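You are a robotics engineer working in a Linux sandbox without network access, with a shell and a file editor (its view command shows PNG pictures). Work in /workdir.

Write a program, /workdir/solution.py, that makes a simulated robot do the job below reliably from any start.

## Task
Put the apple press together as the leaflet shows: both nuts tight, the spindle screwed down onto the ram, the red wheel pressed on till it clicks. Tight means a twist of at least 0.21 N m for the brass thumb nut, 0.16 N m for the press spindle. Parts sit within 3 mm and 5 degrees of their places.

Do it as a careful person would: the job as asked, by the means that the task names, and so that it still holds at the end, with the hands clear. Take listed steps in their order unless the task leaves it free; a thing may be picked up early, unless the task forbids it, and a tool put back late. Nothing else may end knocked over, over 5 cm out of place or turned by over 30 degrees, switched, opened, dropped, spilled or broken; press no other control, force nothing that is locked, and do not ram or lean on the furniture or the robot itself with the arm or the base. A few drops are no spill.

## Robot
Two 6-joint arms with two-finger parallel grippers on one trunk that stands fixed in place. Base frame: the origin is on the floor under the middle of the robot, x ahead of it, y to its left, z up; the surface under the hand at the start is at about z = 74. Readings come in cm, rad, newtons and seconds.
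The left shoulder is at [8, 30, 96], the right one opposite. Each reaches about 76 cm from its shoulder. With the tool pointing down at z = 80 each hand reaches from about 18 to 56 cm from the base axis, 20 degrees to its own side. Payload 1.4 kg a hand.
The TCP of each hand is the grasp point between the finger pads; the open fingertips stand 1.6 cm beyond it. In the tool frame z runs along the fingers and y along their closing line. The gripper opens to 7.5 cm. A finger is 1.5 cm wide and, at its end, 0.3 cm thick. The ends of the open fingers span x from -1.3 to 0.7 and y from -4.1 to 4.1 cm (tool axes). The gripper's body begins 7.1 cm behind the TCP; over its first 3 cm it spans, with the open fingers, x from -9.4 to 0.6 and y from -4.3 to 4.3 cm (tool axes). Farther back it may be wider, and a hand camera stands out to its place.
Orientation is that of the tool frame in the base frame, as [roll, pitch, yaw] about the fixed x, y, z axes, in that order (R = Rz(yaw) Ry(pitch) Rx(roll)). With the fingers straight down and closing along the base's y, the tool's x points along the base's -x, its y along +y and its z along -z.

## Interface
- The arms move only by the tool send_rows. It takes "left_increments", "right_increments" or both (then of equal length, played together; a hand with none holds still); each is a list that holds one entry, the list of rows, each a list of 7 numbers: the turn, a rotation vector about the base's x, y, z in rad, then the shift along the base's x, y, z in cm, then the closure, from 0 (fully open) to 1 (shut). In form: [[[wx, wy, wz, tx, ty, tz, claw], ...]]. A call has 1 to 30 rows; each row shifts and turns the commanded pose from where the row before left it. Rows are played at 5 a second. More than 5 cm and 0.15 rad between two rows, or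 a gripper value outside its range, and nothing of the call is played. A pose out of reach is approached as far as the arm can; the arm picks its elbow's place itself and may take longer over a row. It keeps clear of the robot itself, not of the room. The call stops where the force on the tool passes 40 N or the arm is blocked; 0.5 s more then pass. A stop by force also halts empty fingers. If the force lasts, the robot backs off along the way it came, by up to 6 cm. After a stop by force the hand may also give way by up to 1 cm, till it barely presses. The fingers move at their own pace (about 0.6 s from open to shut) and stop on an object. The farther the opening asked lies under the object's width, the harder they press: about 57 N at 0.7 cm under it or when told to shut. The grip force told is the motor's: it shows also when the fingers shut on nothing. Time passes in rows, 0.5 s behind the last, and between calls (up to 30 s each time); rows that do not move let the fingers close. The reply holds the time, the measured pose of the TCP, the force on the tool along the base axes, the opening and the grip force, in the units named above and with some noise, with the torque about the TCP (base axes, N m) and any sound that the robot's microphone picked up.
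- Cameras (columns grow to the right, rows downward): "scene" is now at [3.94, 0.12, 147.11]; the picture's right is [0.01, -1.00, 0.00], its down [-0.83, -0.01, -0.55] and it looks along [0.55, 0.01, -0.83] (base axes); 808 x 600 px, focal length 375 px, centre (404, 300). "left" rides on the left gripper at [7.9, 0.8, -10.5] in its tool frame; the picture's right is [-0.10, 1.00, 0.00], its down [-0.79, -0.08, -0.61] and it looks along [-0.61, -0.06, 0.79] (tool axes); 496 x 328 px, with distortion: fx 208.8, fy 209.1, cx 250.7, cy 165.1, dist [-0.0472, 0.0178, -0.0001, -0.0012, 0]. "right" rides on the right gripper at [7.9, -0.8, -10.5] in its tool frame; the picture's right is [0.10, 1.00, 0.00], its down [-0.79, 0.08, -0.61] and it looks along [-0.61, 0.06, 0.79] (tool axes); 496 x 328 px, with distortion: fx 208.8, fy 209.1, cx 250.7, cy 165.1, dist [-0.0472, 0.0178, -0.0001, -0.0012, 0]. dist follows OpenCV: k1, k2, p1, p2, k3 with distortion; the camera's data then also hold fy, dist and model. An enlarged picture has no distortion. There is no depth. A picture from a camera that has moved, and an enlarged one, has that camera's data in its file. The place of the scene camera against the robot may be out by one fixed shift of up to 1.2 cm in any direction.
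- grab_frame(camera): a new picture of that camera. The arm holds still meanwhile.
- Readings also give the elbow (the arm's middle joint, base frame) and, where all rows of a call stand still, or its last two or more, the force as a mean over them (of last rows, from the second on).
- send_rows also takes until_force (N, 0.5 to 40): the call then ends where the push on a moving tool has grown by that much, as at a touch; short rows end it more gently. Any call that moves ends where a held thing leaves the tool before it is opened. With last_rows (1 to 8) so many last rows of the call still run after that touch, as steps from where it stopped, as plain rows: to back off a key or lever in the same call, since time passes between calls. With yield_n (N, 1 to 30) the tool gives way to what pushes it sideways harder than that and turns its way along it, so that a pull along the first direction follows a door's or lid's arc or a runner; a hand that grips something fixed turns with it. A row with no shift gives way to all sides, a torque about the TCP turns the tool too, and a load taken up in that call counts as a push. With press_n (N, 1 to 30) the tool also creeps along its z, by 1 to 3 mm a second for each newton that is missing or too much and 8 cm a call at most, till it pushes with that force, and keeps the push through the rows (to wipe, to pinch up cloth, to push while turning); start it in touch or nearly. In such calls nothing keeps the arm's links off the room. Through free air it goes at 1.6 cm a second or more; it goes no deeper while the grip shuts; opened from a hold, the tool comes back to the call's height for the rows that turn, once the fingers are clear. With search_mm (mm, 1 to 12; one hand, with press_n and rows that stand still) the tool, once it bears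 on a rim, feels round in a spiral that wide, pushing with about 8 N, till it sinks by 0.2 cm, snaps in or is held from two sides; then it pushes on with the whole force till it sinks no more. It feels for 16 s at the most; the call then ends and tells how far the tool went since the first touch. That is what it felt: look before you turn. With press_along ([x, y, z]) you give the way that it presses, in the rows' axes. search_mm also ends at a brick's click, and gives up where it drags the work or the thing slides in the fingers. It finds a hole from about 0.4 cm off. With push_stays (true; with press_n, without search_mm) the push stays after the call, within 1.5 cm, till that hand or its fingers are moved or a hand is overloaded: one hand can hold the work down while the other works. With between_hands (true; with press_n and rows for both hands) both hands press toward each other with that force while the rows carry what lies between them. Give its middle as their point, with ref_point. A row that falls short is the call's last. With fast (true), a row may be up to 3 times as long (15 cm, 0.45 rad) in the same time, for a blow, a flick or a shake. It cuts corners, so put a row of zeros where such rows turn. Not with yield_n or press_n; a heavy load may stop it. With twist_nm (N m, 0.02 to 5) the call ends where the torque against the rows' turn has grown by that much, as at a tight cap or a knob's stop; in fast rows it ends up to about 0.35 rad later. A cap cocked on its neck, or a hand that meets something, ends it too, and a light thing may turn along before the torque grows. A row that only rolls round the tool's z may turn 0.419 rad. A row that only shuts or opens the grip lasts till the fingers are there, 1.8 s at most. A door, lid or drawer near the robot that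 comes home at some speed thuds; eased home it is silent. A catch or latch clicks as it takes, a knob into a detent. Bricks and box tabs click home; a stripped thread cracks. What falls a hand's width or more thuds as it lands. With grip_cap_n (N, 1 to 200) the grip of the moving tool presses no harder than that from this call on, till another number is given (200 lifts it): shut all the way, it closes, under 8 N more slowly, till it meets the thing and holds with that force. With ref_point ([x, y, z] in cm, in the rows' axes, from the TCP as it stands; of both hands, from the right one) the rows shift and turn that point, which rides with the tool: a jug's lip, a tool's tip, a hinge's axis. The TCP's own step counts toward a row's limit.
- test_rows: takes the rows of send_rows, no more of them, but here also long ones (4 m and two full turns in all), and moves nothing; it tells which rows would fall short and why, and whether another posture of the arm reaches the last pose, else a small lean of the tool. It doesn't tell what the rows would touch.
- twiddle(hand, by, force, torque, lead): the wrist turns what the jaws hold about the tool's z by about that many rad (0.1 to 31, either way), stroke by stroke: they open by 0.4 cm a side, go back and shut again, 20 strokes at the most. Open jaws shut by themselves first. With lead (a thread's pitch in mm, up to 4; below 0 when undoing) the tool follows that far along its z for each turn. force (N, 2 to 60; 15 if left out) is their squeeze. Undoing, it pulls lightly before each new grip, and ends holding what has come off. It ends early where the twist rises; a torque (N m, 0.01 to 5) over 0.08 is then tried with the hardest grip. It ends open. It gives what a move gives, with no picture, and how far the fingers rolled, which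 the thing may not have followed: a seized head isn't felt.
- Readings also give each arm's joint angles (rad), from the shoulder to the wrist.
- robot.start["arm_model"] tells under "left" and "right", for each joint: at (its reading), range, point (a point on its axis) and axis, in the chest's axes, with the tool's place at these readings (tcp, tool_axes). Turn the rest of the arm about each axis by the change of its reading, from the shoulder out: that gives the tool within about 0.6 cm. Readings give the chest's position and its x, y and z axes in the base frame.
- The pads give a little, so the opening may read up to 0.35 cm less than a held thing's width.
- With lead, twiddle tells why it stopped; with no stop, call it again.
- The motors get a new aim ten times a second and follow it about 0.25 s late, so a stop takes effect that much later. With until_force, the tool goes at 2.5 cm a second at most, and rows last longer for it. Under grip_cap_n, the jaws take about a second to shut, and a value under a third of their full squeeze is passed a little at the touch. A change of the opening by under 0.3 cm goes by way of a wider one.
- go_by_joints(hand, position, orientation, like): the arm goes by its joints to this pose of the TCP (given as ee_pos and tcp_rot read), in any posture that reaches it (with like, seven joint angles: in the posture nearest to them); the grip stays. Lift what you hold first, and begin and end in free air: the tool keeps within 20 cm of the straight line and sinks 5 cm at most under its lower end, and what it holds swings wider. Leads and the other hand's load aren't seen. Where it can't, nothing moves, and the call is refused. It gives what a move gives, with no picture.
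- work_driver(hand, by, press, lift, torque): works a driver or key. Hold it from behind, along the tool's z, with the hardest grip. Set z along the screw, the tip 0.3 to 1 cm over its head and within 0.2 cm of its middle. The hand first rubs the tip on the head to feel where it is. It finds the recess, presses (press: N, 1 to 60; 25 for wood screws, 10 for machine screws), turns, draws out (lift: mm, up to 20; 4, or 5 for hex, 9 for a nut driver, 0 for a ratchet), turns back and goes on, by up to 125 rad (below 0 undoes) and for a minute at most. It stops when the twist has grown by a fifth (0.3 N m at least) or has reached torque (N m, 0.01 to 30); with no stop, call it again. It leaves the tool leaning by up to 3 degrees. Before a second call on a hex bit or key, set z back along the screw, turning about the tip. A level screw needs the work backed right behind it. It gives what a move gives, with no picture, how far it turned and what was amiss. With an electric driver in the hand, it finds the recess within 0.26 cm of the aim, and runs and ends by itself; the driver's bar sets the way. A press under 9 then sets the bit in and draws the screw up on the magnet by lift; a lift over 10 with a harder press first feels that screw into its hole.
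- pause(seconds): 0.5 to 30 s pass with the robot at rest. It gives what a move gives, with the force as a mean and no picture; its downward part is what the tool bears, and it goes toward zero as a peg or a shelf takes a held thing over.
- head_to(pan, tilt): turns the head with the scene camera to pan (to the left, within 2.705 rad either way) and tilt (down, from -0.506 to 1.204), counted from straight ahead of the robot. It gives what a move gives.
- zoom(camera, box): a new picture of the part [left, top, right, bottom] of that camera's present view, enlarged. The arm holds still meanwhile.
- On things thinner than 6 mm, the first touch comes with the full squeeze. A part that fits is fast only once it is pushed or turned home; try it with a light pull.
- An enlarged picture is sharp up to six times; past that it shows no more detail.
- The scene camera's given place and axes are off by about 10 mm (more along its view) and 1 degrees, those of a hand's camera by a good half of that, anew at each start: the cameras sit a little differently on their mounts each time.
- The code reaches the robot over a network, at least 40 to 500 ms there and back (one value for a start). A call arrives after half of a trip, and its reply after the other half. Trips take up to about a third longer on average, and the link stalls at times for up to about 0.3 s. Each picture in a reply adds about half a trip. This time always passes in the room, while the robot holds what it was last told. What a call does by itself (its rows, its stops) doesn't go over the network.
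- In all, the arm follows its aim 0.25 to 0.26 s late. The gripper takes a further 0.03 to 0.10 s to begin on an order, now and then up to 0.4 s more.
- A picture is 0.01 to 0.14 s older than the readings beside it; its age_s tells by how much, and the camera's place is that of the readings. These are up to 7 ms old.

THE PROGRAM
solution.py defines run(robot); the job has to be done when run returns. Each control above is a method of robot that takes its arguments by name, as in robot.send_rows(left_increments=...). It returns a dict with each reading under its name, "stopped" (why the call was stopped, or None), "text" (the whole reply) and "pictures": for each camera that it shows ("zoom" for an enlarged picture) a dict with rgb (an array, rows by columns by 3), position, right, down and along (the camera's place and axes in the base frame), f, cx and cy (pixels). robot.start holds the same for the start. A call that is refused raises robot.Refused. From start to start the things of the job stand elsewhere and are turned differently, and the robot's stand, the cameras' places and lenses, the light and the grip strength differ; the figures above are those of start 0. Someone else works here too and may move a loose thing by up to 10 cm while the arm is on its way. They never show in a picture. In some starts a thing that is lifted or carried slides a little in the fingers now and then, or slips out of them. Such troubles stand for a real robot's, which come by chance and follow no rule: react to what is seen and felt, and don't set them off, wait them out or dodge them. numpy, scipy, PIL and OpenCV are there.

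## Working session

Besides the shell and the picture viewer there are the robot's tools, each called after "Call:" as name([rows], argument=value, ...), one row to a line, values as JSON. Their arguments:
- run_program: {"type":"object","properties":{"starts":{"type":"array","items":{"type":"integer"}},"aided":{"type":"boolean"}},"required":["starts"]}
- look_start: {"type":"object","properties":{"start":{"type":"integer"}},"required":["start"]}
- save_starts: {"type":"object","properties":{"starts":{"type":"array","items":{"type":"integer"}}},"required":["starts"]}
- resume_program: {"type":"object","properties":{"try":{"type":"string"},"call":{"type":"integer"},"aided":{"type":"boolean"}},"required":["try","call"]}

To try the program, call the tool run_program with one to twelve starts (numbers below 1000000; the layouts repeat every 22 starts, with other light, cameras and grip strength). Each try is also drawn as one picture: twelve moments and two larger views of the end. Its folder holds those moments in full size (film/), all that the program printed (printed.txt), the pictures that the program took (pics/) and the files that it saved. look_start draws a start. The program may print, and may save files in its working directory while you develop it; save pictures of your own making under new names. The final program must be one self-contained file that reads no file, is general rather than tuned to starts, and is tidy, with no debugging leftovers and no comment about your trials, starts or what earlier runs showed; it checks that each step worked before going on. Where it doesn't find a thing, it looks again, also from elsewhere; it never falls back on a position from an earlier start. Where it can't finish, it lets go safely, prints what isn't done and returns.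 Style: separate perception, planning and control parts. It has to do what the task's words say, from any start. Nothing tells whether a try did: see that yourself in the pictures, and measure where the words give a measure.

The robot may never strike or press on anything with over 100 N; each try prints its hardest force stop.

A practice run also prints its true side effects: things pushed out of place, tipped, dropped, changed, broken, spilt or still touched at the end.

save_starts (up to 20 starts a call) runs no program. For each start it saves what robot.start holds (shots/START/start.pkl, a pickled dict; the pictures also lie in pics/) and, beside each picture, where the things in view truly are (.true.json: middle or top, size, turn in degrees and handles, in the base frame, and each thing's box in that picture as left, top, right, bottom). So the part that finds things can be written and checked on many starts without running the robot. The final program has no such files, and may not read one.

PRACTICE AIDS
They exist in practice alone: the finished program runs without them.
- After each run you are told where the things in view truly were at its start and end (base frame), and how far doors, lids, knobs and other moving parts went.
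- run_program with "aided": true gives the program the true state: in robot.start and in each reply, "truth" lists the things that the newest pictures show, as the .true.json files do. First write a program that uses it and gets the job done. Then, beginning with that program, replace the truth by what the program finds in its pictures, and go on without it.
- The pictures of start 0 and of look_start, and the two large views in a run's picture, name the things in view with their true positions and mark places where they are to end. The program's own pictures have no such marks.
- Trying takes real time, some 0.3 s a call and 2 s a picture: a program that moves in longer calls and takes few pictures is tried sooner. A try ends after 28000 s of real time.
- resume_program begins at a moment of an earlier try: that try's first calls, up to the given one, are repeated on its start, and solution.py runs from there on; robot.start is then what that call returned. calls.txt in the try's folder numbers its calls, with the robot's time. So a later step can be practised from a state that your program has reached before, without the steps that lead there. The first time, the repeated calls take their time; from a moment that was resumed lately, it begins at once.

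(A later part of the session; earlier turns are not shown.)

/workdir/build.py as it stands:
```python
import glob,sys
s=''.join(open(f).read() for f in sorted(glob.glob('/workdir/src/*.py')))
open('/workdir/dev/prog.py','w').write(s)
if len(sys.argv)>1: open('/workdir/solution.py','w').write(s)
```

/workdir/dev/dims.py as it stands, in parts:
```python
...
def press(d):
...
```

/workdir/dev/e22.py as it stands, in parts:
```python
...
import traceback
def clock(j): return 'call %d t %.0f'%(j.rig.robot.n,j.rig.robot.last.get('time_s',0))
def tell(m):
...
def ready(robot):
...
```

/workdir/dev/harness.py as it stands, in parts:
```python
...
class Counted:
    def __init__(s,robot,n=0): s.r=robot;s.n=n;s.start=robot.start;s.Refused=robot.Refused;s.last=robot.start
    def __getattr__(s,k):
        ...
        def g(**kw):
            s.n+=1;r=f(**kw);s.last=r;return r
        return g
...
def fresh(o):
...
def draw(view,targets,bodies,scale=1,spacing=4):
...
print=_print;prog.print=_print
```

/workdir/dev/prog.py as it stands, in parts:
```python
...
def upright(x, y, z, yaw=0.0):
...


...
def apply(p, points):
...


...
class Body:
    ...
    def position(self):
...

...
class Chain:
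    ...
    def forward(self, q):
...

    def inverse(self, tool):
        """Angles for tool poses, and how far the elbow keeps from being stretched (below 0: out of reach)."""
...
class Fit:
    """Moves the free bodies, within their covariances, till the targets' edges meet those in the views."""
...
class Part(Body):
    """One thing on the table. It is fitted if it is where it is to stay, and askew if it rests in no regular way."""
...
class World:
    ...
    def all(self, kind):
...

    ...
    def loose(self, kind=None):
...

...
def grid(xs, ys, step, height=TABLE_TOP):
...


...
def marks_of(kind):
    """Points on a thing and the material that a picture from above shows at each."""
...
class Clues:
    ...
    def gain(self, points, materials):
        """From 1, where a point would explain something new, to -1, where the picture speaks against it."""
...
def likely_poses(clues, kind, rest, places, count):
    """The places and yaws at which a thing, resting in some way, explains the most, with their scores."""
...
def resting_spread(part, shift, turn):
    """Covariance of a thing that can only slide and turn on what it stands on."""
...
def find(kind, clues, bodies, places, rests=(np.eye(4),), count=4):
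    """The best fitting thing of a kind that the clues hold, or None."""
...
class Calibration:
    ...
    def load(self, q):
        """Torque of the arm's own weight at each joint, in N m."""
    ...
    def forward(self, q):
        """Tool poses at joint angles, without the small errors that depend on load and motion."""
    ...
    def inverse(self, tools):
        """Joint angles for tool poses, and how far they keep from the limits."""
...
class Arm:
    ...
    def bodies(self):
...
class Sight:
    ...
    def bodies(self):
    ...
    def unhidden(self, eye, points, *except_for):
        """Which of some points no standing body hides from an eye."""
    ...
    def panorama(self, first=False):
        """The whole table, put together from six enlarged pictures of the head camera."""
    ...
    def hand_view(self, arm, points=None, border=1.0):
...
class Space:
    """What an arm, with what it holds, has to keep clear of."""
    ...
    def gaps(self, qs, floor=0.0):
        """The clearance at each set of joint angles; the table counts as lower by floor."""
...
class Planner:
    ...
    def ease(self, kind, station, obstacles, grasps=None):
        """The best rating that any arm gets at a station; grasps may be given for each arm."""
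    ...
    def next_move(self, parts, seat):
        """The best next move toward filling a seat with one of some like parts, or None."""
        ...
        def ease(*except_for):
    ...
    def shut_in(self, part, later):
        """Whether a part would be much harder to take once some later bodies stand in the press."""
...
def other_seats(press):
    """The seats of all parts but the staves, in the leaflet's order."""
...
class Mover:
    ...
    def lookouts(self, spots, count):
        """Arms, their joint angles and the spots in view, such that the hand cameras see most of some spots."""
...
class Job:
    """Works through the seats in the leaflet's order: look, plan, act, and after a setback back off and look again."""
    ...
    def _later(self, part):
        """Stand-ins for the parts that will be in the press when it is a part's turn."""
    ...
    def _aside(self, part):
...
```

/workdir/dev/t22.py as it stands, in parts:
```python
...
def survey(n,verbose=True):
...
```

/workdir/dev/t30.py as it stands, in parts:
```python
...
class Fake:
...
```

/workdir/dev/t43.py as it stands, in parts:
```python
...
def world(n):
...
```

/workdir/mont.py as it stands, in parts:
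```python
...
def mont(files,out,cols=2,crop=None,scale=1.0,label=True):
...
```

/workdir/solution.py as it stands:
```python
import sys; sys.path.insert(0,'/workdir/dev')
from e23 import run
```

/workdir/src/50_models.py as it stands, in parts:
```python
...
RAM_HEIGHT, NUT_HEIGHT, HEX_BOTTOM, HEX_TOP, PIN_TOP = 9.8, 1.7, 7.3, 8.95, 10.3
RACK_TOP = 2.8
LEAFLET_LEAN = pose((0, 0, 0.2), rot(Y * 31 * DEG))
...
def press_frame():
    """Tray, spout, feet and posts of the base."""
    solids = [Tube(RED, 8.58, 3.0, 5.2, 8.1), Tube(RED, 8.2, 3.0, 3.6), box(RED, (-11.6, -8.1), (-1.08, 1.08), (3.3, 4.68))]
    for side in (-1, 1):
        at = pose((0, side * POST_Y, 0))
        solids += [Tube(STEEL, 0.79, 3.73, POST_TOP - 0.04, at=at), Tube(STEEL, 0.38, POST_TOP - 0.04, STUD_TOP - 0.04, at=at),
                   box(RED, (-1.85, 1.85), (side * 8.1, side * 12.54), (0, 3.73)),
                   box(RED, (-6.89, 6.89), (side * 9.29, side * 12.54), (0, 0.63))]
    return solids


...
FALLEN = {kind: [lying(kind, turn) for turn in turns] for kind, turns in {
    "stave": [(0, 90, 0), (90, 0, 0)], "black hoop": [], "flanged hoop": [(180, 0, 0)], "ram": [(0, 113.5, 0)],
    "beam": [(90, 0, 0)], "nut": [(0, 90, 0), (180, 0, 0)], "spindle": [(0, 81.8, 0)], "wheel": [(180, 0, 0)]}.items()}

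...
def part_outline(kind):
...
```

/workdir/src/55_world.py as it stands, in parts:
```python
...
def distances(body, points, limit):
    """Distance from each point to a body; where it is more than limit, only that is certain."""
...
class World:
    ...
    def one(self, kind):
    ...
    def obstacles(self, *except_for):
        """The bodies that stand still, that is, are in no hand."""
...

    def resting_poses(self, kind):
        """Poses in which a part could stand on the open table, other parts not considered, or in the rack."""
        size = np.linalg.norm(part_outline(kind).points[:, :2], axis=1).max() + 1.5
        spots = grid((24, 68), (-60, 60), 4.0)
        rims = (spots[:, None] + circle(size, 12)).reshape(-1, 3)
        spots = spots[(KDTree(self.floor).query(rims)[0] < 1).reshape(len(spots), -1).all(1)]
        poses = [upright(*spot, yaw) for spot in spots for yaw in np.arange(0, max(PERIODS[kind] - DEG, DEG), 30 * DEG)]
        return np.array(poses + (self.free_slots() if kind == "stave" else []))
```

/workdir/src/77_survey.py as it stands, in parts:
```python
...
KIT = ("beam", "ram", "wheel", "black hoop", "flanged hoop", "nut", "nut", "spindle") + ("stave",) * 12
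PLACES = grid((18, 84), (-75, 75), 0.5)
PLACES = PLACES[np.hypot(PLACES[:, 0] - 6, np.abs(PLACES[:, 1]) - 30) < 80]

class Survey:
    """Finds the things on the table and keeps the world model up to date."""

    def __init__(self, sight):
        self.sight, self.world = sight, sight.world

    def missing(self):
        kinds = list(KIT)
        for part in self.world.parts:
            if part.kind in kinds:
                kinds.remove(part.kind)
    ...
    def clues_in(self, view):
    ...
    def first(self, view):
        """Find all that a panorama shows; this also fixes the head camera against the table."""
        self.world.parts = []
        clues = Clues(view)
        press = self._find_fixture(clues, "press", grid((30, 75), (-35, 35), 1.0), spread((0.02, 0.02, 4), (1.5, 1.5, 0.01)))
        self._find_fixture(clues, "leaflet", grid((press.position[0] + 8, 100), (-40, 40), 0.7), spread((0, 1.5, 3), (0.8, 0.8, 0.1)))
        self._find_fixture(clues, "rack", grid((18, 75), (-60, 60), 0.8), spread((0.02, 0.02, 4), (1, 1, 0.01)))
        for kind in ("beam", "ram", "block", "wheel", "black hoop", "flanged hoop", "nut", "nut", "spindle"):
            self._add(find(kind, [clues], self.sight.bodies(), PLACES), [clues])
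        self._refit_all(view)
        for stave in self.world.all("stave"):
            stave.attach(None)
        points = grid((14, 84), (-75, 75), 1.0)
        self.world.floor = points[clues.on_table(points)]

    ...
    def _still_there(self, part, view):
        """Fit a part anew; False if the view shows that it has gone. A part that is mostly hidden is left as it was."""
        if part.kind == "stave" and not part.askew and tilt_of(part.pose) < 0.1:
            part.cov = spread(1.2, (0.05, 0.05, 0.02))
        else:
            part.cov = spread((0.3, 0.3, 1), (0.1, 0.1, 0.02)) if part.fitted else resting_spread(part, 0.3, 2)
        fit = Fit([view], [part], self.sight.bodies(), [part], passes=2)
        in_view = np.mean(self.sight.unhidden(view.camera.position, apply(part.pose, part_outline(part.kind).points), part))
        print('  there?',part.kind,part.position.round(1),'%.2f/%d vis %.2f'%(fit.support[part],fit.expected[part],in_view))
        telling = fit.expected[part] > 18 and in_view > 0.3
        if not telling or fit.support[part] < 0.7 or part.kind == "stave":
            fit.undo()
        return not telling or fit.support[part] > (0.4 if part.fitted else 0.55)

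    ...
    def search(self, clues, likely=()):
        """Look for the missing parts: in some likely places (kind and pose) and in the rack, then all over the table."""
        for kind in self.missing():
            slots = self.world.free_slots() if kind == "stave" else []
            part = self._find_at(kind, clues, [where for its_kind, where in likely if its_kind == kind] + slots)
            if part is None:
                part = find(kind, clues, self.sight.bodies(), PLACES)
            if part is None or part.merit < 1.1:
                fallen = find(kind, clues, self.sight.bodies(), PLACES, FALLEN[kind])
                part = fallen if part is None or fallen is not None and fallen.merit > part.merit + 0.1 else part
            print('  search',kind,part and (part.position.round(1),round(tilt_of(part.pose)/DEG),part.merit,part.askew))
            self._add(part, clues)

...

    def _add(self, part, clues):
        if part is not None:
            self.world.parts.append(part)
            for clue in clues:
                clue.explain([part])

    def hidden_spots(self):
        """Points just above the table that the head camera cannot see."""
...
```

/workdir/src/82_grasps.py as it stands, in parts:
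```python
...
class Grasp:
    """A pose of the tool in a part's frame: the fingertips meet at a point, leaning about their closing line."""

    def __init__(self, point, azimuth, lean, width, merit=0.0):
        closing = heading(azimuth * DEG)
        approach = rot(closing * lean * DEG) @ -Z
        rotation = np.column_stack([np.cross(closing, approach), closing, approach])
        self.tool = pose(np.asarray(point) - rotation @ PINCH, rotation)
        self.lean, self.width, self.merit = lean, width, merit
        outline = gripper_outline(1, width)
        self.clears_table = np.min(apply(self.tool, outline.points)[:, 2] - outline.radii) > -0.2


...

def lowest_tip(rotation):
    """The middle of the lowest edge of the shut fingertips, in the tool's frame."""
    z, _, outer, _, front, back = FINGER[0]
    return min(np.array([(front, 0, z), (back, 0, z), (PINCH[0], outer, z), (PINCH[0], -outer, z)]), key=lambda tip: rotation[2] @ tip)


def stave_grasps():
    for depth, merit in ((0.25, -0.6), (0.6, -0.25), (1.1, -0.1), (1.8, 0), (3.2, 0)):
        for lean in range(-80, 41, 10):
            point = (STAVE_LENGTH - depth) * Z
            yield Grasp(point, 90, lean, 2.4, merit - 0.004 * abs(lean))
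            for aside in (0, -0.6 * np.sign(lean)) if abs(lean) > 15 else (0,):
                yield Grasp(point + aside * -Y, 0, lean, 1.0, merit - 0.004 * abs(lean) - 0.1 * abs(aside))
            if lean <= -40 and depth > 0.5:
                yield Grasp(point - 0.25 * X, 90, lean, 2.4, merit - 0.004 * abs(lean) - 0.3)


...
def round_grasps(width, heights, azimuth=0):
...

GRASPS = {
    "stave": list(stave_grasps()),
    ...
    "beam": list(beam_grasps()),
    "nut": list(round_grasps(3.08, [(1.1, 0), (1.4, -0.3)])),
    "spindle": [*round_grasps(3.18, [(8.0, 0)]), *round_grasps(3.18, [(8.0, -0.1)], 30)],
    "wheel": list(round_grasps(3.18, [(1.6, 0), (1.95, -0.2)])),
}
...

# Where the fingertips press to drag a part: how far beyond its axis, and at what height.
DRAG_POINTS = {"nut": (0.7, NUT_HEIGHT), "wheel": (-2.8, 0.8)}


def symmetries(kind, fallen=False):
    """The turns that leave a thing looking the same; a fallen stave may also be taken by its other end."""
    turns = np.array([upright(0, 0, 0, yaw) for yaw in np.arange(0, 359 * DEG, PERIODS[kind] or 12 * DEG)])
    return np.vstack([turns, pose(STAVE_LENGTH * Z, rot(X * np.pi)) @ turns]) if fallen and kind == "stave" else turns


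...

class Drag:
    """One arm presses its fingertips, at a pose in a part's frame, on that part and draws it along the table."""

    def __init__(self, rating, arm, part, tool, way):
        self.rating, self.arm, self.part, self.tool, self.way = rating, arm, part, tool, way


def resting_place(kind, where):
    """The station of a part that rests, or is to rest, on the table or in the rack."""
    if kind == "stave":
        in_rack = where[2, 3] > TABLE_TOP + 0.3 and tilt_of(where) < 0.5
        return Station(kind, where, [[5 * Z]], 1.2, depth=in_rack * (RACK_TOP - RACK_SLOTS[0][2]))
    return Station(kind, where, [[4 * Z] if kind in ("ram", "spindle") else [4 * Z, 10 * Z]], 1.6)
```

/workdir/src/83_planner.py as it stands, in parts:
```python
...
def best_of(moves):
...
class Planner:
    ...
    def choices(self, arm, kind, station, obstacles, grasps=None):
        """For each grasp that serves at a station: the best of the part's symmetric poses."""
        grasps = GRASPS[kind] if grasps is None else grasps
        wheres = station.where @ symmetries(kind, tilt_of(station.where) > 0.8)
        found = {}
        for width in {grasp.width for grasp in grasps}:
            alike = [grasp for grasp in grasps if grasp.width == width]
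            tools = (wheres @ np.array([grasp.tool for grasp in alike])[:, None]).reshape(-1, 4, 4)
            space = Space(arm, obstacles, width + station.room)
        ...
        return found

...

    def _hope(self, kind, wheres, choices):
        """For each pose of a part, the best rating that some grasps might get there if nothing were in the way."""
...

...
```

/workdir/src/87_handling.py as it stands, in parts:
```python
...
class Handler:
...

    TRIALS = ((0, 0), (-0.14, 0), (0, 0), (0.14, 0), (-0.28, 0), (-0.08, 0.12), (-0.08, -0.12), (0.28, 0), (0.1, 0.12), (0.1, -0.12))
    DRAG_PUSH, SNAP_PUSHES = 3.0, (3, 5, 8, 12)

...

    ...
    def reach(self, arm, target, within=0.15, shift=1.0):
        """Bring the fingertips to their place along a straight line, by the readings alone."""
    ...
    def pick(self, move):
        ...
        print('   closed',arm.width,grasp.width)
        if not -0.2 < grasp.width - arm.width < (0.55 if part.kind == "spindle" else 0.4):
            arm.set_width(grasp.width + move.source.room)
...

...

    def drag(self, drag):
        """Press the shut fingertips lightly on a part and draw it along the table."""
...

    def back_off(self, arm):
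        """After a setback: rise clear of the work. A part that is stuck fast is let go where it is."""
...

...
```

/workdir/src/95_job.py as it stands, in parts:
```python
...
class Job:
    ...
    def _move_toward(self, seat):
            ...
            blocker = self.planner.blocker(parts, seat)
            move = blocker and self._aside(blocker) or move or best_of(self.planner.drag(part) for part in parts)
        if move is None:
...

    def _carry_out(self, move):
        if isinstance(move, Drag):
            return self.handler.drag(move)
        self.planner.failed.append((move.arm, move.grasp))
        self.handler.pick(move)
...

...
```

View /workdir/v/a.png

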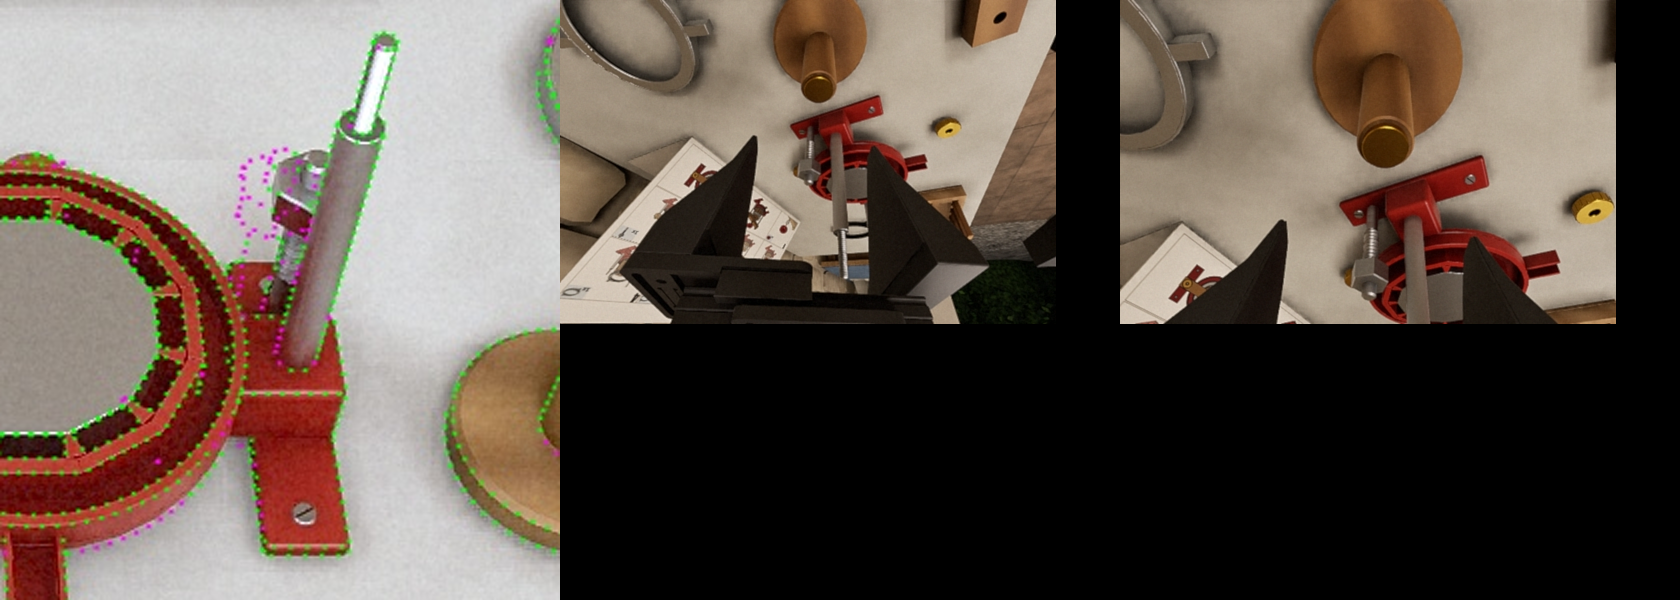

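```bash
cd /workdir; python3 - <<'EOF'
import re
def sub(f,a,b,n=1):
    s=open('src/'+f).read();assert s.count(a)>=1,(f,a);open('src/'+f,'w').write(s.replace(a,b) if n==0 else s.replace(a,b,n))
def cut(f,a,b):
    s=open('src/'+f).read();i=s.index(a);j=s.index(b,i);open('src/'+f,'w').write(s[:i]+s[j:])
cut('82_grasps.py','def lowest_tip','def stave_grasps')
cut('82_grasps.py','\n# Where the fingertips press to drag','\n\ndef symmetries')
cut('82_grasps.py','class Drag:','def resting_place')
cut('83_planner.py','    def drag(self','    def _hope')
cut('87_handling.py','    def drag(self','    def back_off')
sub('87_handling.py','DRAG_PUSH, SNAP_PUSHES = 3.0, (3, 5, 8, 12)','SNAP_PUSHES = (3, 5, 8, 12)')
sub('95_job.py',' or move or best_of(self.planner.drag(part) for part in parts)',' or move')
sub('95_job.py','''        if isinstance(move, Drag):
            return self.handler.drag(move)
''','')
sub('82_grasps.py','''    """A pose of the tool in a part's frame: the fingertips meet at a point, leaning about their closing line."""

    def __init__(self, point, azimuth, lean, width, merit=0.0):''','''    """A pose of the tool in a part's frame: the fingertips meet at a point, leaning about their closing line.

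    A grasp that is not firm serves only to move the part on the table.
    """

    def __init__(self, point, azimuth, lean, width, merit=0.0, firm=True):''')
sub('82_grasps.py','self.lean, self.width, self.merit = lean, width, merit','self.lean, self.width, self.merit, self.firm = lean, width, merit, firm')
sub('82_grasps.py','''GRASPS = {''','''def nips(width, heights, leans, shorts):
    """Grasps that stop short of a round part's middle, for one that stands at the end of the arm's reach."""
    for height, lean, short in itertools.product(heights, leans, shorts):
        yield Grasp((0, -short, height), 0, -lean, width, -0.5 - 0.9 * short, firm=False)


GRASPS = {''')
sub('82_grasps.py','''list(round_grasps(3.08, [(1.1, 0), (1.4, -0.3)])),''','''[*round_grasps(3.08, [(1.1, 0), (1.4, -0.3)]), *nips(3.08, (1.2, 1.4), range(48, 53), (0.5, 0.9, 1.25))],''')
sub('82_grasps.py','''list(round_grasps(3.18, [(1.6, 0), (1.95, -0.2)])),''','''[*round_grasps(3.18, [(1.6, 0), (1.95, -0.2)]), *nips(3.18, (1.95,), range(50, 56), (0.5, 1.0, 1.4))],''')
sub('83_planner.py','grasps = GRASPS[kind] if grasps is None else grasps','grasps = [grasp for grasp in GRASPS[kind] if grasp.firm or not station.depth] if grasps is None else grasps')
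sub('87_handling.py','(0.55 if part.kind == "spindle" else 0.4)','0.25 + 0.12 * grasp.width')
sub('75_sight.py','''        fit.good = all(fit.support[body] > needed and fit.seen[body] > 12 for body in loose) \\
            and (not landmarks or any(fit.support[body] > needed and fit.seen[body] > 30 for body in landmarks))''','''        in_view = [body for body in landmarks if fit.expected[body] > 60 or not loose]
        fit.good = all(fit.support[body] > needed and fit.seen[body] > 12 for body in loose) \\
            and (not in_view or any(fit.support[body] > needed and fit.seen[body] > 30 for body in in_view))''')
sub('77_survey.py',"print('  there?'","(fit.support[part]<.8 or in_view<.5) and print('  there?'")
EOF
grep -n "def hit" -A16 src/20_solids.py | head -60; grep -n "class Body" -A50 src/20_solids.py; python3 build.py; cd dev; python3 -c "
from harness import *
g=Grasp((0,0,1.1),0,-50,3);print(g.tool)"
```

```text
39:    def hit(self, eye, rays):
40-        """Distance along each ray to the surface (inf for a miss) and the normal there."""
41-        normals = self.planes[:, :3] @ self.at[:3, :3].T
42-        height = self.planes[:, :3] @ apply(self.from_body, eye) + self.planes[:, 3]
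43-        slope = rays @ normals.T
44-        t = -height / np.where(np.abs(slope) < 1e-9, 1e-9, slope)
45-        entering = np.where(slope <= -1e-9, t, -np.inf)
46-        enter, leave = entering.max(1), np.where(slope > -1e-9, t, np.inf).min(1)
47-        return np.where((enter < leave) & (enter > 0), enter, np.inf), normals[entering.argmax(1)]
48-
49-    def edges(self, eye, spacing):
50-        """Points along the sharp edges, the edges' directions, and the steps from there to the edges as they are seen."""
51-        starts, spans = self.corners[self.sides[:, 0]], self.corners[self.sides[:, 1]] - self.corners[self.sides[:, 0]]
52-        counts = (np.linalg.norm(spans, axis=1) / spacing + 0.3).astype(int)
53-        side = np.repeat(np.arange(len(counts)), counts)
54-        share = (np.cumsum(counts)[side] - np.arange(len(side)) - 0.5) / counts[side]
55-        points = apply(self.at, starts[side] + share[:, None] * spans[side])
--
77:    def hit(self, eye, rays):
78-        eye, rays = apply(self.from_body, eye), rays @ self.at[:3, :3]
79-        above = eye[2] > self.top
80-        t = ((self.top if above else self.bottom) - eye[2]) / np.where(rays[:, 2] == 0, 1e-9, rays[:, 2])
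81-        r = np.linalg.norm(eye[:2] + t[:, None] * rays[:, :2], axis=1)
82-        best = np.where((t > 0) & (r < self.radius) & (r >= self.bore), t, np.inf)
83-        normals = np.tile(Z if above else -Z, (len(rays), 1))
84-        a, b = np.maximum(np.sum(rays[:, :2] ** 2, 1), 1e-12), rays[:, :2] @ eye[:2]
85-        for radius, sign in ((self.radius, 1), (self.bore, -1))[:2 if self.bore else 1]:
86-            square = b ** 2 - a * (eye[:2] @ eye[:2] - radius ** 2)
87-            t = (-b - sign * np.sqrt(np.maximum(square, 0))) / a
88-            p = eye + t[:, None] * rays
89-            nearer = (square > 0) & (t > 0) & (t < best) & (p[:, 2] > self.bottom) & (p[:, 2] < self.top)
90-            best[nearer] = t[nearer]
91-            normals[nearer] = sign * p[nearer] * (1, 1, 0) / radius
92-        return best, normals @ self.at[:3, :3].T
93-
137:class Body:
138-    """A rigid thing: its solids, its pose in its parent's frame and the covariance of that pose."""
139-
140-    def __init__(self, name, solids, local=None, parent=None, cov=None):
141-        self.name, self.solids, self.parent = name, solids, parent
142-        self.local = np.eye(4) if local is None else local
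143-        self.cov = cov
144-
145-    @property
146-    def pose(self):
147-        return self.local if self.parent is None else self.parent.pose @ self.local
148-
149-    @property
150-    def position(self):
151-        return self.pose[:3, 3]
152-
153-    def bounds(self):
154-        """Middle and half sizes of a box along the base's axes that holds the body."""
155-        low, high = np.min([s.low for s in self.solids], 0), np.max([s.high for s in self.solids], 0)
156-        return apply(self.pose, (low + high) / 2), np.abs(self.pose[:3, :3]) @ (high - low) / 2
157-
158-    def lineage(self):
159-        return [self] + (self.parent.lineage() if self.parent else [])
160-
161-    def attach(self, parent):
162-        """Hand the body over to another parent without moving it."""
163-        where = self.pose
164-        self.parent = parent
165-        self.local = where if parent is None else inv(parent.pose) @ where
166-
167-
168-def corners_of(body):
169-    middle, reach = body.bounds()
170-    return middle + reach * np.array(list(itertools.product((-1, 1), repeat=3)))
171-
172-
173-def spread(turn, shift):
174-    """Covariance of a pose from its standard deviations in degrees and cm."""
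175-    return np.diag(np.concatenate([np.ones(3) * np.asarray(turn) * DEG, np.ones(3) * shift]) ** 2)
[[ 0.    1.    0.    0.  ]
 [ 0.64  0.   -0.77  0.66]
 [-0.77  0.   -0.64  1.79]
 [ 0.    0.    0.    1.  ]]
```

```bash
cd /workdir; cat > dev/ed.py <<'EOF'
def sub(f,a,b,n=1):
    s=open('/workdir/src/'+f).read();assert s.count(a)>=1,(f,a);open('/workdir/src/'+f,'w').write(s.replace(a,b) if n==0 else s.replace(a,b,n))
def cut(f,a,b,new=''):
    s=open('/workdir/src/'+f).read();i=s.index(a);j=s.index(b,i) if b else len(s);open('/workdir/src/'+f,'w').write(s[:i]+new+s[j:])
EOF
cd dev; python3 - <<'EOF'
from ed import *
sub('82_grasps.py','Grasp((0, -short, height)','Grasp((0, short, height)')
sub('50_models.py','RACK_TOP = 2.8','RACK_TOP, FOOT_TOP = 2.8, 0.63')
sub('50_models.py','(0, 0.63))]','(0, FOOT_TOP))]')
sub('50_models.py','"nut": [(0, 90, 0), (180, 0, 0)]','"nut": [(0, 40, 0), (0, 90, 0), (180, 0, 0)]')
cut('77_survey.py','PLACES = grid','\n\nclass Survey')
sub('55_world.py','''    def resting_poses(self, kind):''','''    def places(self):
        """Points within the arms' reach on which a part may stand: on the table, or on a foot of the press."""
        points = grid((18, 84), (-75, 75), 0.5)
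        points = points[np.hypot(points[:, 0] - 6, np.abs(points[:, 1]) - 30) < 80]
        points[distances(self.one("press"), points + 0.3 * Z, 1) < 0, 2] += FOOT_TOP
        return points

    def resting_poses(self, kind):''')
sub('77_survey.py','self.sight.bodies(), PLACES), [clues])','self.sight.bodies(), self.world.places()), [clues])')
cut('77_survey.py','''            if part is None:
                part = find(kind''','''            print('  search''','''            part = part or self._find_anywhere(kind, clues)
''')
sub('77_survey.py','''    def _add(self''','''    def _find_anywhere(self, kind, clues):
        """A part that stands upright or, if that fits clearly better and lies in full view, a fallen one."""
        part = find(kind, clues, self.sight.bodies(), self.world.places())
        if part is None or part.merit < 1.4:
            fallen = find(kind, clues, self.sight.bodies(), self.world.places(), FALLEN[kind])
            if fallen and fallen.merit > max(1.1, part.merit + 0.15 if part else 0) and self._in_view(fallen, clues[0].view) > 0.7:
                return fallen
        return part

    def _in_view(self, part, view):
        """The share of a part that no other standing body hides."""
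        return np.mean(self.sight.unhidden(view.camera.position, apply(part.pose, part_outline(part.kind).points), part))

    def _add(self''')
sub('77_survey.py',"in_view = np.mean(self.sight.unhidden(view.camera.position, apply(part.pose, part_outline(part.kind).points), part))","in_view = self._in_view(part, view)")
EOF
sed -i 's/    if isinstance(m,Drag).*//' e22.py; cd ..; python3 build.py; cat > dev/t54.py <<'EOF'
from e22 import *
import json
from PIL import Image
def pic(run,k):
    d=json.load(open('/workdir/runs/%s/pics/%03d_zoom.json'%(run,k)));d=d.get('camera',d);d['rgb']=np.array(Image.open('/workdir/runs/%s/pics/%03d_zoom.png'%(run,k)).convert('RGB'));return d
def loadj(p):
    j=pickle.load(open('/workdir/runs/'+p,'rb'));fresh(j);return j
if __name__=='__main__':
    j=loadj('046_start6/ready.pkl');print(pic('046_start6',49).keys())
    W=j.world
    for p in [W.one('spindle'),W.all('nut')[1]]: W.parts.remove(p)
    it=iter((3,4,5,7,8,9));j.sight._zoom=lambda n,f:pic('046_start6',next(it))
    v=j.sight.panorama();t=time.time()
    j.survey.search([j.survey.clues_in(v)]);print(time.time()-t)
    for k,arm in ((49,j.rig.left),(55,j.rig.right)):
        j.sight._zoom=lambda n,f:pic('046_start6',k)
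        v=j.sight.hand_view(arm);j.survey.search([j.survey.clues_in(v)])
    for kind in ('nut','spindle'):
        p=W.all(kind)[-1];print(p.position)
        later=j._later(p);src=resting_place(kind,p.pose)
        print('ease now',j.planner.ease(kind,src,W.obstacles(p)),'later',j.planner.ease(kind,src,W.obstacles(p)+later),j.planner.shut_in(p,later))
        t=time.time();m=j._aside(p);print(time.time()-t);m and tell(m)
EOF
cd dev; python3 t54.py
```

```text
dict_keys(['position', 'right', 'down', 'along', 'f', 'cx', 'cy', 'age_s', 'rgb'])
 panorama 0
  search nut None
  search spindle None
2.9068353176116943
  search nut None
  search spindle None
  search nut (array([61.3, -7.7, 75.5]), 90, np.float32(1.1544122), False)
  search spindle (array([ 55.3, -16.8,  74.6]), 0, np.float32(1.2230743), False)
[61.34 -7.73 75.54]
ease now -9 later -9 False
0.4133920669555664
[ 55.33 -16.79  74.63]
ease now -0.8491878081520812 later -9 True
0.9754951000213623
PLAN spindle right w 3.18 lean -73 pinch [0. 0. 8.] early 0.0 -1.2/-0.1 from [ 55.3 -16.8  74.6] to [ 56. -44.  74.] table
```

```bash
cd /workdir/dev; python3 - <<'EOF'
from ed import *
sub('77_survey.py','max(1.1, part.merit + 0.15 if part else 0)','max(1.3, part.merit + 0.15 if part else 0)')
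EOF
python3 ../build.py; cat > t55.py <<'EOF'
from t54 import *
j=loadj('046_start6/ready.pkl');W=j.world
for p in [W.one('spindle'),W.all('nut')[1]]: W.parts.remove(p)
j.sight._zoom=lambda n,f:pic('046_start6',49)
v=j.sight.hand_view(j.rig.left);c=j.survey.clues_in(v)
ims=[]
for sc,w in likely_poses([c],'nut',np.eye(4),W.places(),4):
    p=Part('nut',w);p.cov=resting_spread(p,.5,7);f=Fit([v],[p],j.sight.bodies()+[p],[p],passes=2);pts,m=marks_of('nut')
    print(sc,w[:3,3],p.position,f.support[p],f.seen[p],c.gain(apply(p.pose,pts),m).mean(),j.survey._in_view(p,v))
    ims.append(draw(v,[p,W.one('press')],j.sight.bodies()+[p],2)[300:,:300])
mont(ims,'/workdir/v/a.png',4)
sp=j.survey.hidden_spots()
for arm,q,s in j.mover.lookouts(sp,8):
    cam=arm.calibration.forward(q)@arm.camera.local;n=Part('nut',upright(61,-6.8,74))
    print(arm.name,cam[:3,3],len(s),len(sp),np.linalg.norm(s-(61,-6.8,74.8),axis=1).min().round(1),np.mean(j.sight.unhidden(cam[:3,3],apply(n.pose,part_outline('nut').points))))
for xy in ((61,-6.8),(61.5,-6.8)):
    p=Part('nut',upright(*xy,74));W.parts.append(p);later=j._later(p);src=resting_place('nut',p.pose)
    print('ease now',j.planner.ease('nut',src,W.obstacles(p)),'later',j.planner.ease('nut',src,W.obstacles(p)+later),j.planner.shut_in(p,later));m=j._aside(p);m and tell(m);W.parts.remove(p)
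EOF
python3 t55.py
```

```text
0.35173544 [61.5 -6.5 74. ] [61.52 -6.68 74.  ] 1.0 8 0.34734645 0.25
0.2863314 [60.5 -5.  74. ] [60.38 -5.13 74.  ] 0.7142857142857143 5 0.2882453 0.2222222222222222
0.113184616 [59.5 -4.  74. ] [59.72 -4.37 74.  ] 0.5 4 0.12735382 0.2361111111111111
0.0875517 [56.5 -1.  74. ] [56.26 -1.27 74.  ] 0.0 0 0.07335996 0.2916666666666667
left [38.01 28.37 99.43] 32 64 2.8 0.16666666666666666
right [ 45.01 -36.96  98.47] 23 64 0.2 0.6944444444444444
left [ 39.72  35.45 102.68] 22 64 25.1 0.3611111111111111
right [ 53.03 -38.67  94.69] 24 64 0.2 0.9305555555555556
left [48.41 28.98 99.43] 23 64 1.8 0.6527777777777778
right [ 41.06 -33.77  98.47] 21 64 2.3 0.4166666666666667
left [ 48.72  35.45 102.68] 22 64 25.1 0.7222222222222222
left [48.22 31.19 95.16] 20 64 0.8 0.6944444444444444
ease now -9 later -9 False
ease now -9 later -9 False
```

View /workdir/v/a.png

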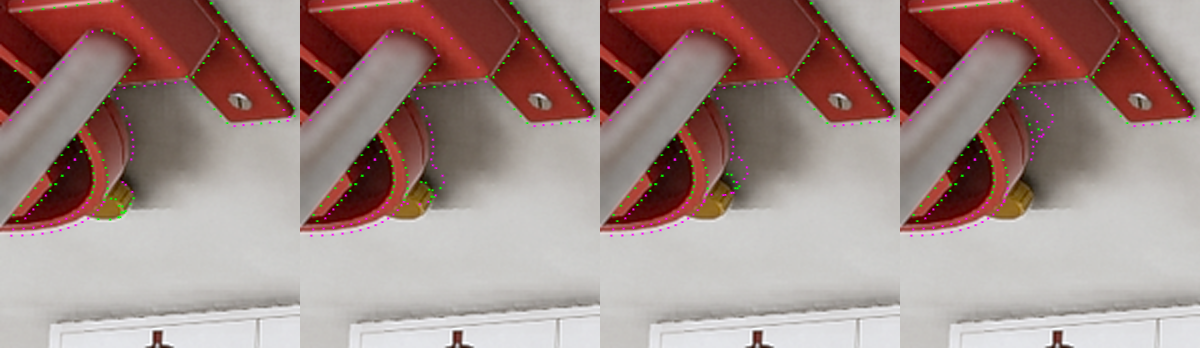

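```bash
cd /workdir/dev; cat > t56.py <<'EOF'
from t54 import *
j=loadj('046_start6/ready.pkl');W=j.world
for p in [W.one('spindle'),W.all('nut')[1]]: W.parts.remove(p)
pr=W.one('press');print(pr.position)
for xy in ((61.5,-6.7),):
  for room in (1.6,0.9):
    res=[]
    for arm in j.rig.arms:
      sp=Space(arm,W.obstacles(),3.08+room)
      for off,h in itertools.product((0.5,0,-0.5,-0.9,-1.3),(1.1,1.5)):
        c=[(az,lean) for az in range(0,360,6) for lean in range(-56,21,2)]
        tools=np.array([upright(*xy,74,az*DEG)@Grasp((0,off,h),0,lean,3.08).tool for az,lean in c])
        qs,m=arm.calibration.inverse(tools);ok=np.flatnonzero(m>0.015)
        if not len(ok): continue
        g=sp.gaps(qs[ok],.25);k=g.argmax();print(room,arm.name,off,h,'gap %.2f'%g[k],c[ok[k]],'margin %.2f'%m[ok[k]],qs[ok[k]].round(2))
EOF
python3 t56.py
```

```text
[51.28 -5.99 74.  ]
1.6 left 0.5 1.1 gap -2.01 (66, -42) margin 0.04 [-0.6   1.42  0.51  0.49  0.13 -0.13]
1.6 left 0.5 1.5 gap -1.94 (66, -42) margin 0.04 [-0.6   1.42  0.51  0.5   0.13 -0.13]
1.6 left 0 1.1 gap -2.15 (54, -44) margin 0.08 [-0.57  1.39  0.6   0.39 -0.03  0.05]
1.6 left 0 1.5 gap -1.88 (66, -44) margin 0.07 [-0.6   1.39  0.57  0.42  0.14 -0.12]
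1.6 left -0.5 1.1 gap -2.13 (60, -44) margin 0.02 [-0.58  1.45  0.48  0.46  0.05 -0.04]
1.6 left -0.5 1.5 gap -1.90 (54, -44) margin 0.02 [-0.57  1.45  0.47  0.47 -0.03  0.05]
1.6 left -0.9 1.1 gap -2.11 (60, -50) margin 0.18 [-0.58  1.32  0.81  0.15  0.06 -0.03]
1.6 left -0.9 1.5 gap -1.87 (60, -46) margin 0.07 [-0.58  1.41  0.57  0.37  0.05 -0.04]
1.6 left -1.3 1.1 gap -2.10 (60, -50) margin 0.16 [-0.58  1.35  0.75  0.18  0.06 -0.03]
1.6 left -1.3 1.5 gap -1.87 (60, -52) margin 0.20 [-0.58  1.31  0.84  0.1   0.06 -0.03]
1.6 right 0.5 1.1 gap -0.90 (84, -32) margin 0.06 [ 0.46  1.36  0.55  0.75 -0.29  0.53]
1.6 right 0.5 1.5 gap -0.77 (90, -30) margin 0.02 [ 0.44  1.39  0.46  0.82 -0.22  0.43]
1.6 right 0 1.1 gap -0.90 (96, -32) margin 0.10 [ 0.44  1.33  0.63  0.66 -0.18  0.32]
1.6 right 0 1.5 gap -0.71 (96, -32) margin 0.10 [ 0.44  1.32  0.63  0.67 -0.18  0.32]
1.6 right -0.5 1.1 gap -0.90 (96, -32) margin 0.05 [ 0.43  1.38  0.52  0.72 -0.18  0.32]
1.6 right -0.5 1.5 gap -0.71 (102, -32) margin 0.07 [ 0.42  1.35  0.57  0.69 -0.12  0.22]
1.6 right -0.9 1.1 gap -0.90 (108, -32) margin 0.04 [ 0.41  1.39  0.51  0.7  -0.06  0.13]
1.6 right -0.9 1.5 gap -0.78 (108, -32) margin 0.04 [ 0.41  1.38  0.5   0.71 -0.06  0.13]
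1.6 right -1.3 1.1 gap -1.05 (120, -34) margin 0.08 [ 0.4   1.35  0.6   0.62  0.06 -0.06]
1.6 right -1.3 1.5 gap -1.00 (114, -34) margin 0.09 [0.41 1.34 0.61 0.61 0.   0.03]
0.9 left 0.5 1.1 gap -1.84 (18, -56) margin 0.10 [-0.44  1.42  0.64  0.31 -0.64  0.55]
0.9 left 0.5 1.5 gap -1.84 (18, -56) margin 0.11 [-0.44  1.41  0.65  0.31 -0.64  0.55]
0.9 left 0 1.1 gap -1.97 (18, -56) margin 0.07 [-0.44  1.45  0.58  0.34 -0.63  0.54]
0.9 left 0 1.5 gap -1.88 (66, -44) margin 0.07 [-0.6   1.39  0.57  0.42  0.14 -0.12]
0.9 left -0.5 1.1 gap -2.07 (18, -56) margin 0.03 [-0.45  1.49  0.49  0.38 -0.63  0.54]
0.9 left -0.5 1.5 gap -1.90 (54, -44) margin 0.02 [-0.57  1.45  0.47  0.47 -0.03  0.05]
0.9 left -0.9 1.1 gap -2.10 (60, -50) margin 0.18 [-0.58  1.32  0.81  0.15  0.06 -0.03]
0.9 left -0.9 1.5 gap -1.81 (60, -46) margin 0.07 [-0.58  1.41  0.57  0.37  0.05 -0.04]
0.9 left -1.3 1.1 gap -2.10 (60, -50) margin 0.16 [-0.58  1.35  0.75  0.18  0.06 -0.03]
0.9 left -1.3 1.5 gap -1.87 (60, -52) margin 0.20 [-0.58  1.31  0.84  0.1   0.06 -0.03]
0.9 right 0.5 1.1 gap -0.90 (84, -32) margin 0.06 [ 0.46  1.36  0.55  0.75 -0.29  0.53]
0.9 right 0.5 1.5 gap -0.78 (168, -50) margin 0.11 [ 0.25  1.36  0.64  0.67  0.75 -0.88]
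0.9 right 0 1.1 gap -0.90 (96, -32) margin 0.10 [ 0.44  1.33  0.63  0.66 -0.18  0.32]
0.9 right 0 1.5 gap -0.79 (96, -32) margin 0.10 [ 0.44  1.32  0.63  0.67 -0.18  0.32]
0.9 right -0.5 1.1 gap -0.90 (96, -32) margin 0.05 [ 0.43  1.38  0.52  0.72 -0.18  0.32]
0.9 right -0.5 1.5 gap -0.70 (102, -32) margin 0.07 [ 0.42  1.35  0.57  0.69 -0.12  0.22]
0.9 right -0.9 1.1 gap -0.90 (102, -32) margin 0.02 [ 0.42  1.4   0.47  0.73 -0.12  0.22]
0.9 right -0.9 1.5 gap -0.82 (108, -32) margin 0.04 [ 0.41  1.38  0.5   0.71 -0.06  0.13]
0.9 right -1.3 1.1 gap -0.94 (120, -34) margin 0.08 [ 0.4   1.35  0.6   0.62  0.06 -0.06]
0.9 right -1.3 1.5 gap -0.94 (120, -34) margin 0.08 [ 0.4   1.34  0.6   0.63  0.06 -0.06]
```

```bash
cd /workdir; rm -f dev/pan_*.jpg; python3 - <<'EOF'
s=open('dev/harness.py').read()
s=s.replace("s.n+=1;r=f(**kw);s.last=r;return r","s.n+=1;r=f(**kw);s.t=r.get('time_s',s.t);return r").replace("s.last=robot.start","s.t=0")
open('dev/harness.py','w').write(s)
s=open('dev/e22.py').read()
s=s.replace("j.rig.robot.last.get('time_s',0)","j.rig.robot.t")
open('dev/e22.py','w').write(s)
EOF
python3 build.py; cat > solution.py <<'EOF'
import sys; sys.path.insert(0,'/workdir/dev')
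from e22 import run
EOF
python3 -c "import solution"; cd dev; cat > t57.py <<'EOF'
from t54 import *
from t43 import world,Fake
for n,kind in ((3,'wheel'),(4,'nut'),(13,'nut')):
    j=Job(Fake(n));j.world.__dict__=world(n).__dict__;W=j.world
    for p in W.parts: p.askew=False
    far=max(W.loose(kind),key=lambda p:min(np.linalg.norm(p.position[:2]-a.chain.origin[:2]) for a in j.rig.arms))
    seat=[s for s in other_seats(W.one('press')) if s.kind==kind][0];t=time.time()
    m=j.planner.next_move([far],seat);print(time.time()-t,m and m.rating);m and tell(m)
EOF
python3 t57.py
```

```text
1.952878475189209 -4.15299640062035
PLAN wheel right w 3.18 lean -55 pinch [0.  1.4 2. ] early 0.0 -1.8/-1.5 from [ 75.3 -48.2  74. ] to [ 68. -44.  74.] table
4.01662278175354 -2.3549593517143603
PLAN nut right w 3.08 lean -53 pinch [0.  0.  1.4] early 0.75 -1.8/-0.1 from [ 73.8 -14.4  74. ] to [ 51.1 -10.5  94.1] seat
0.7072594165802002 None
```

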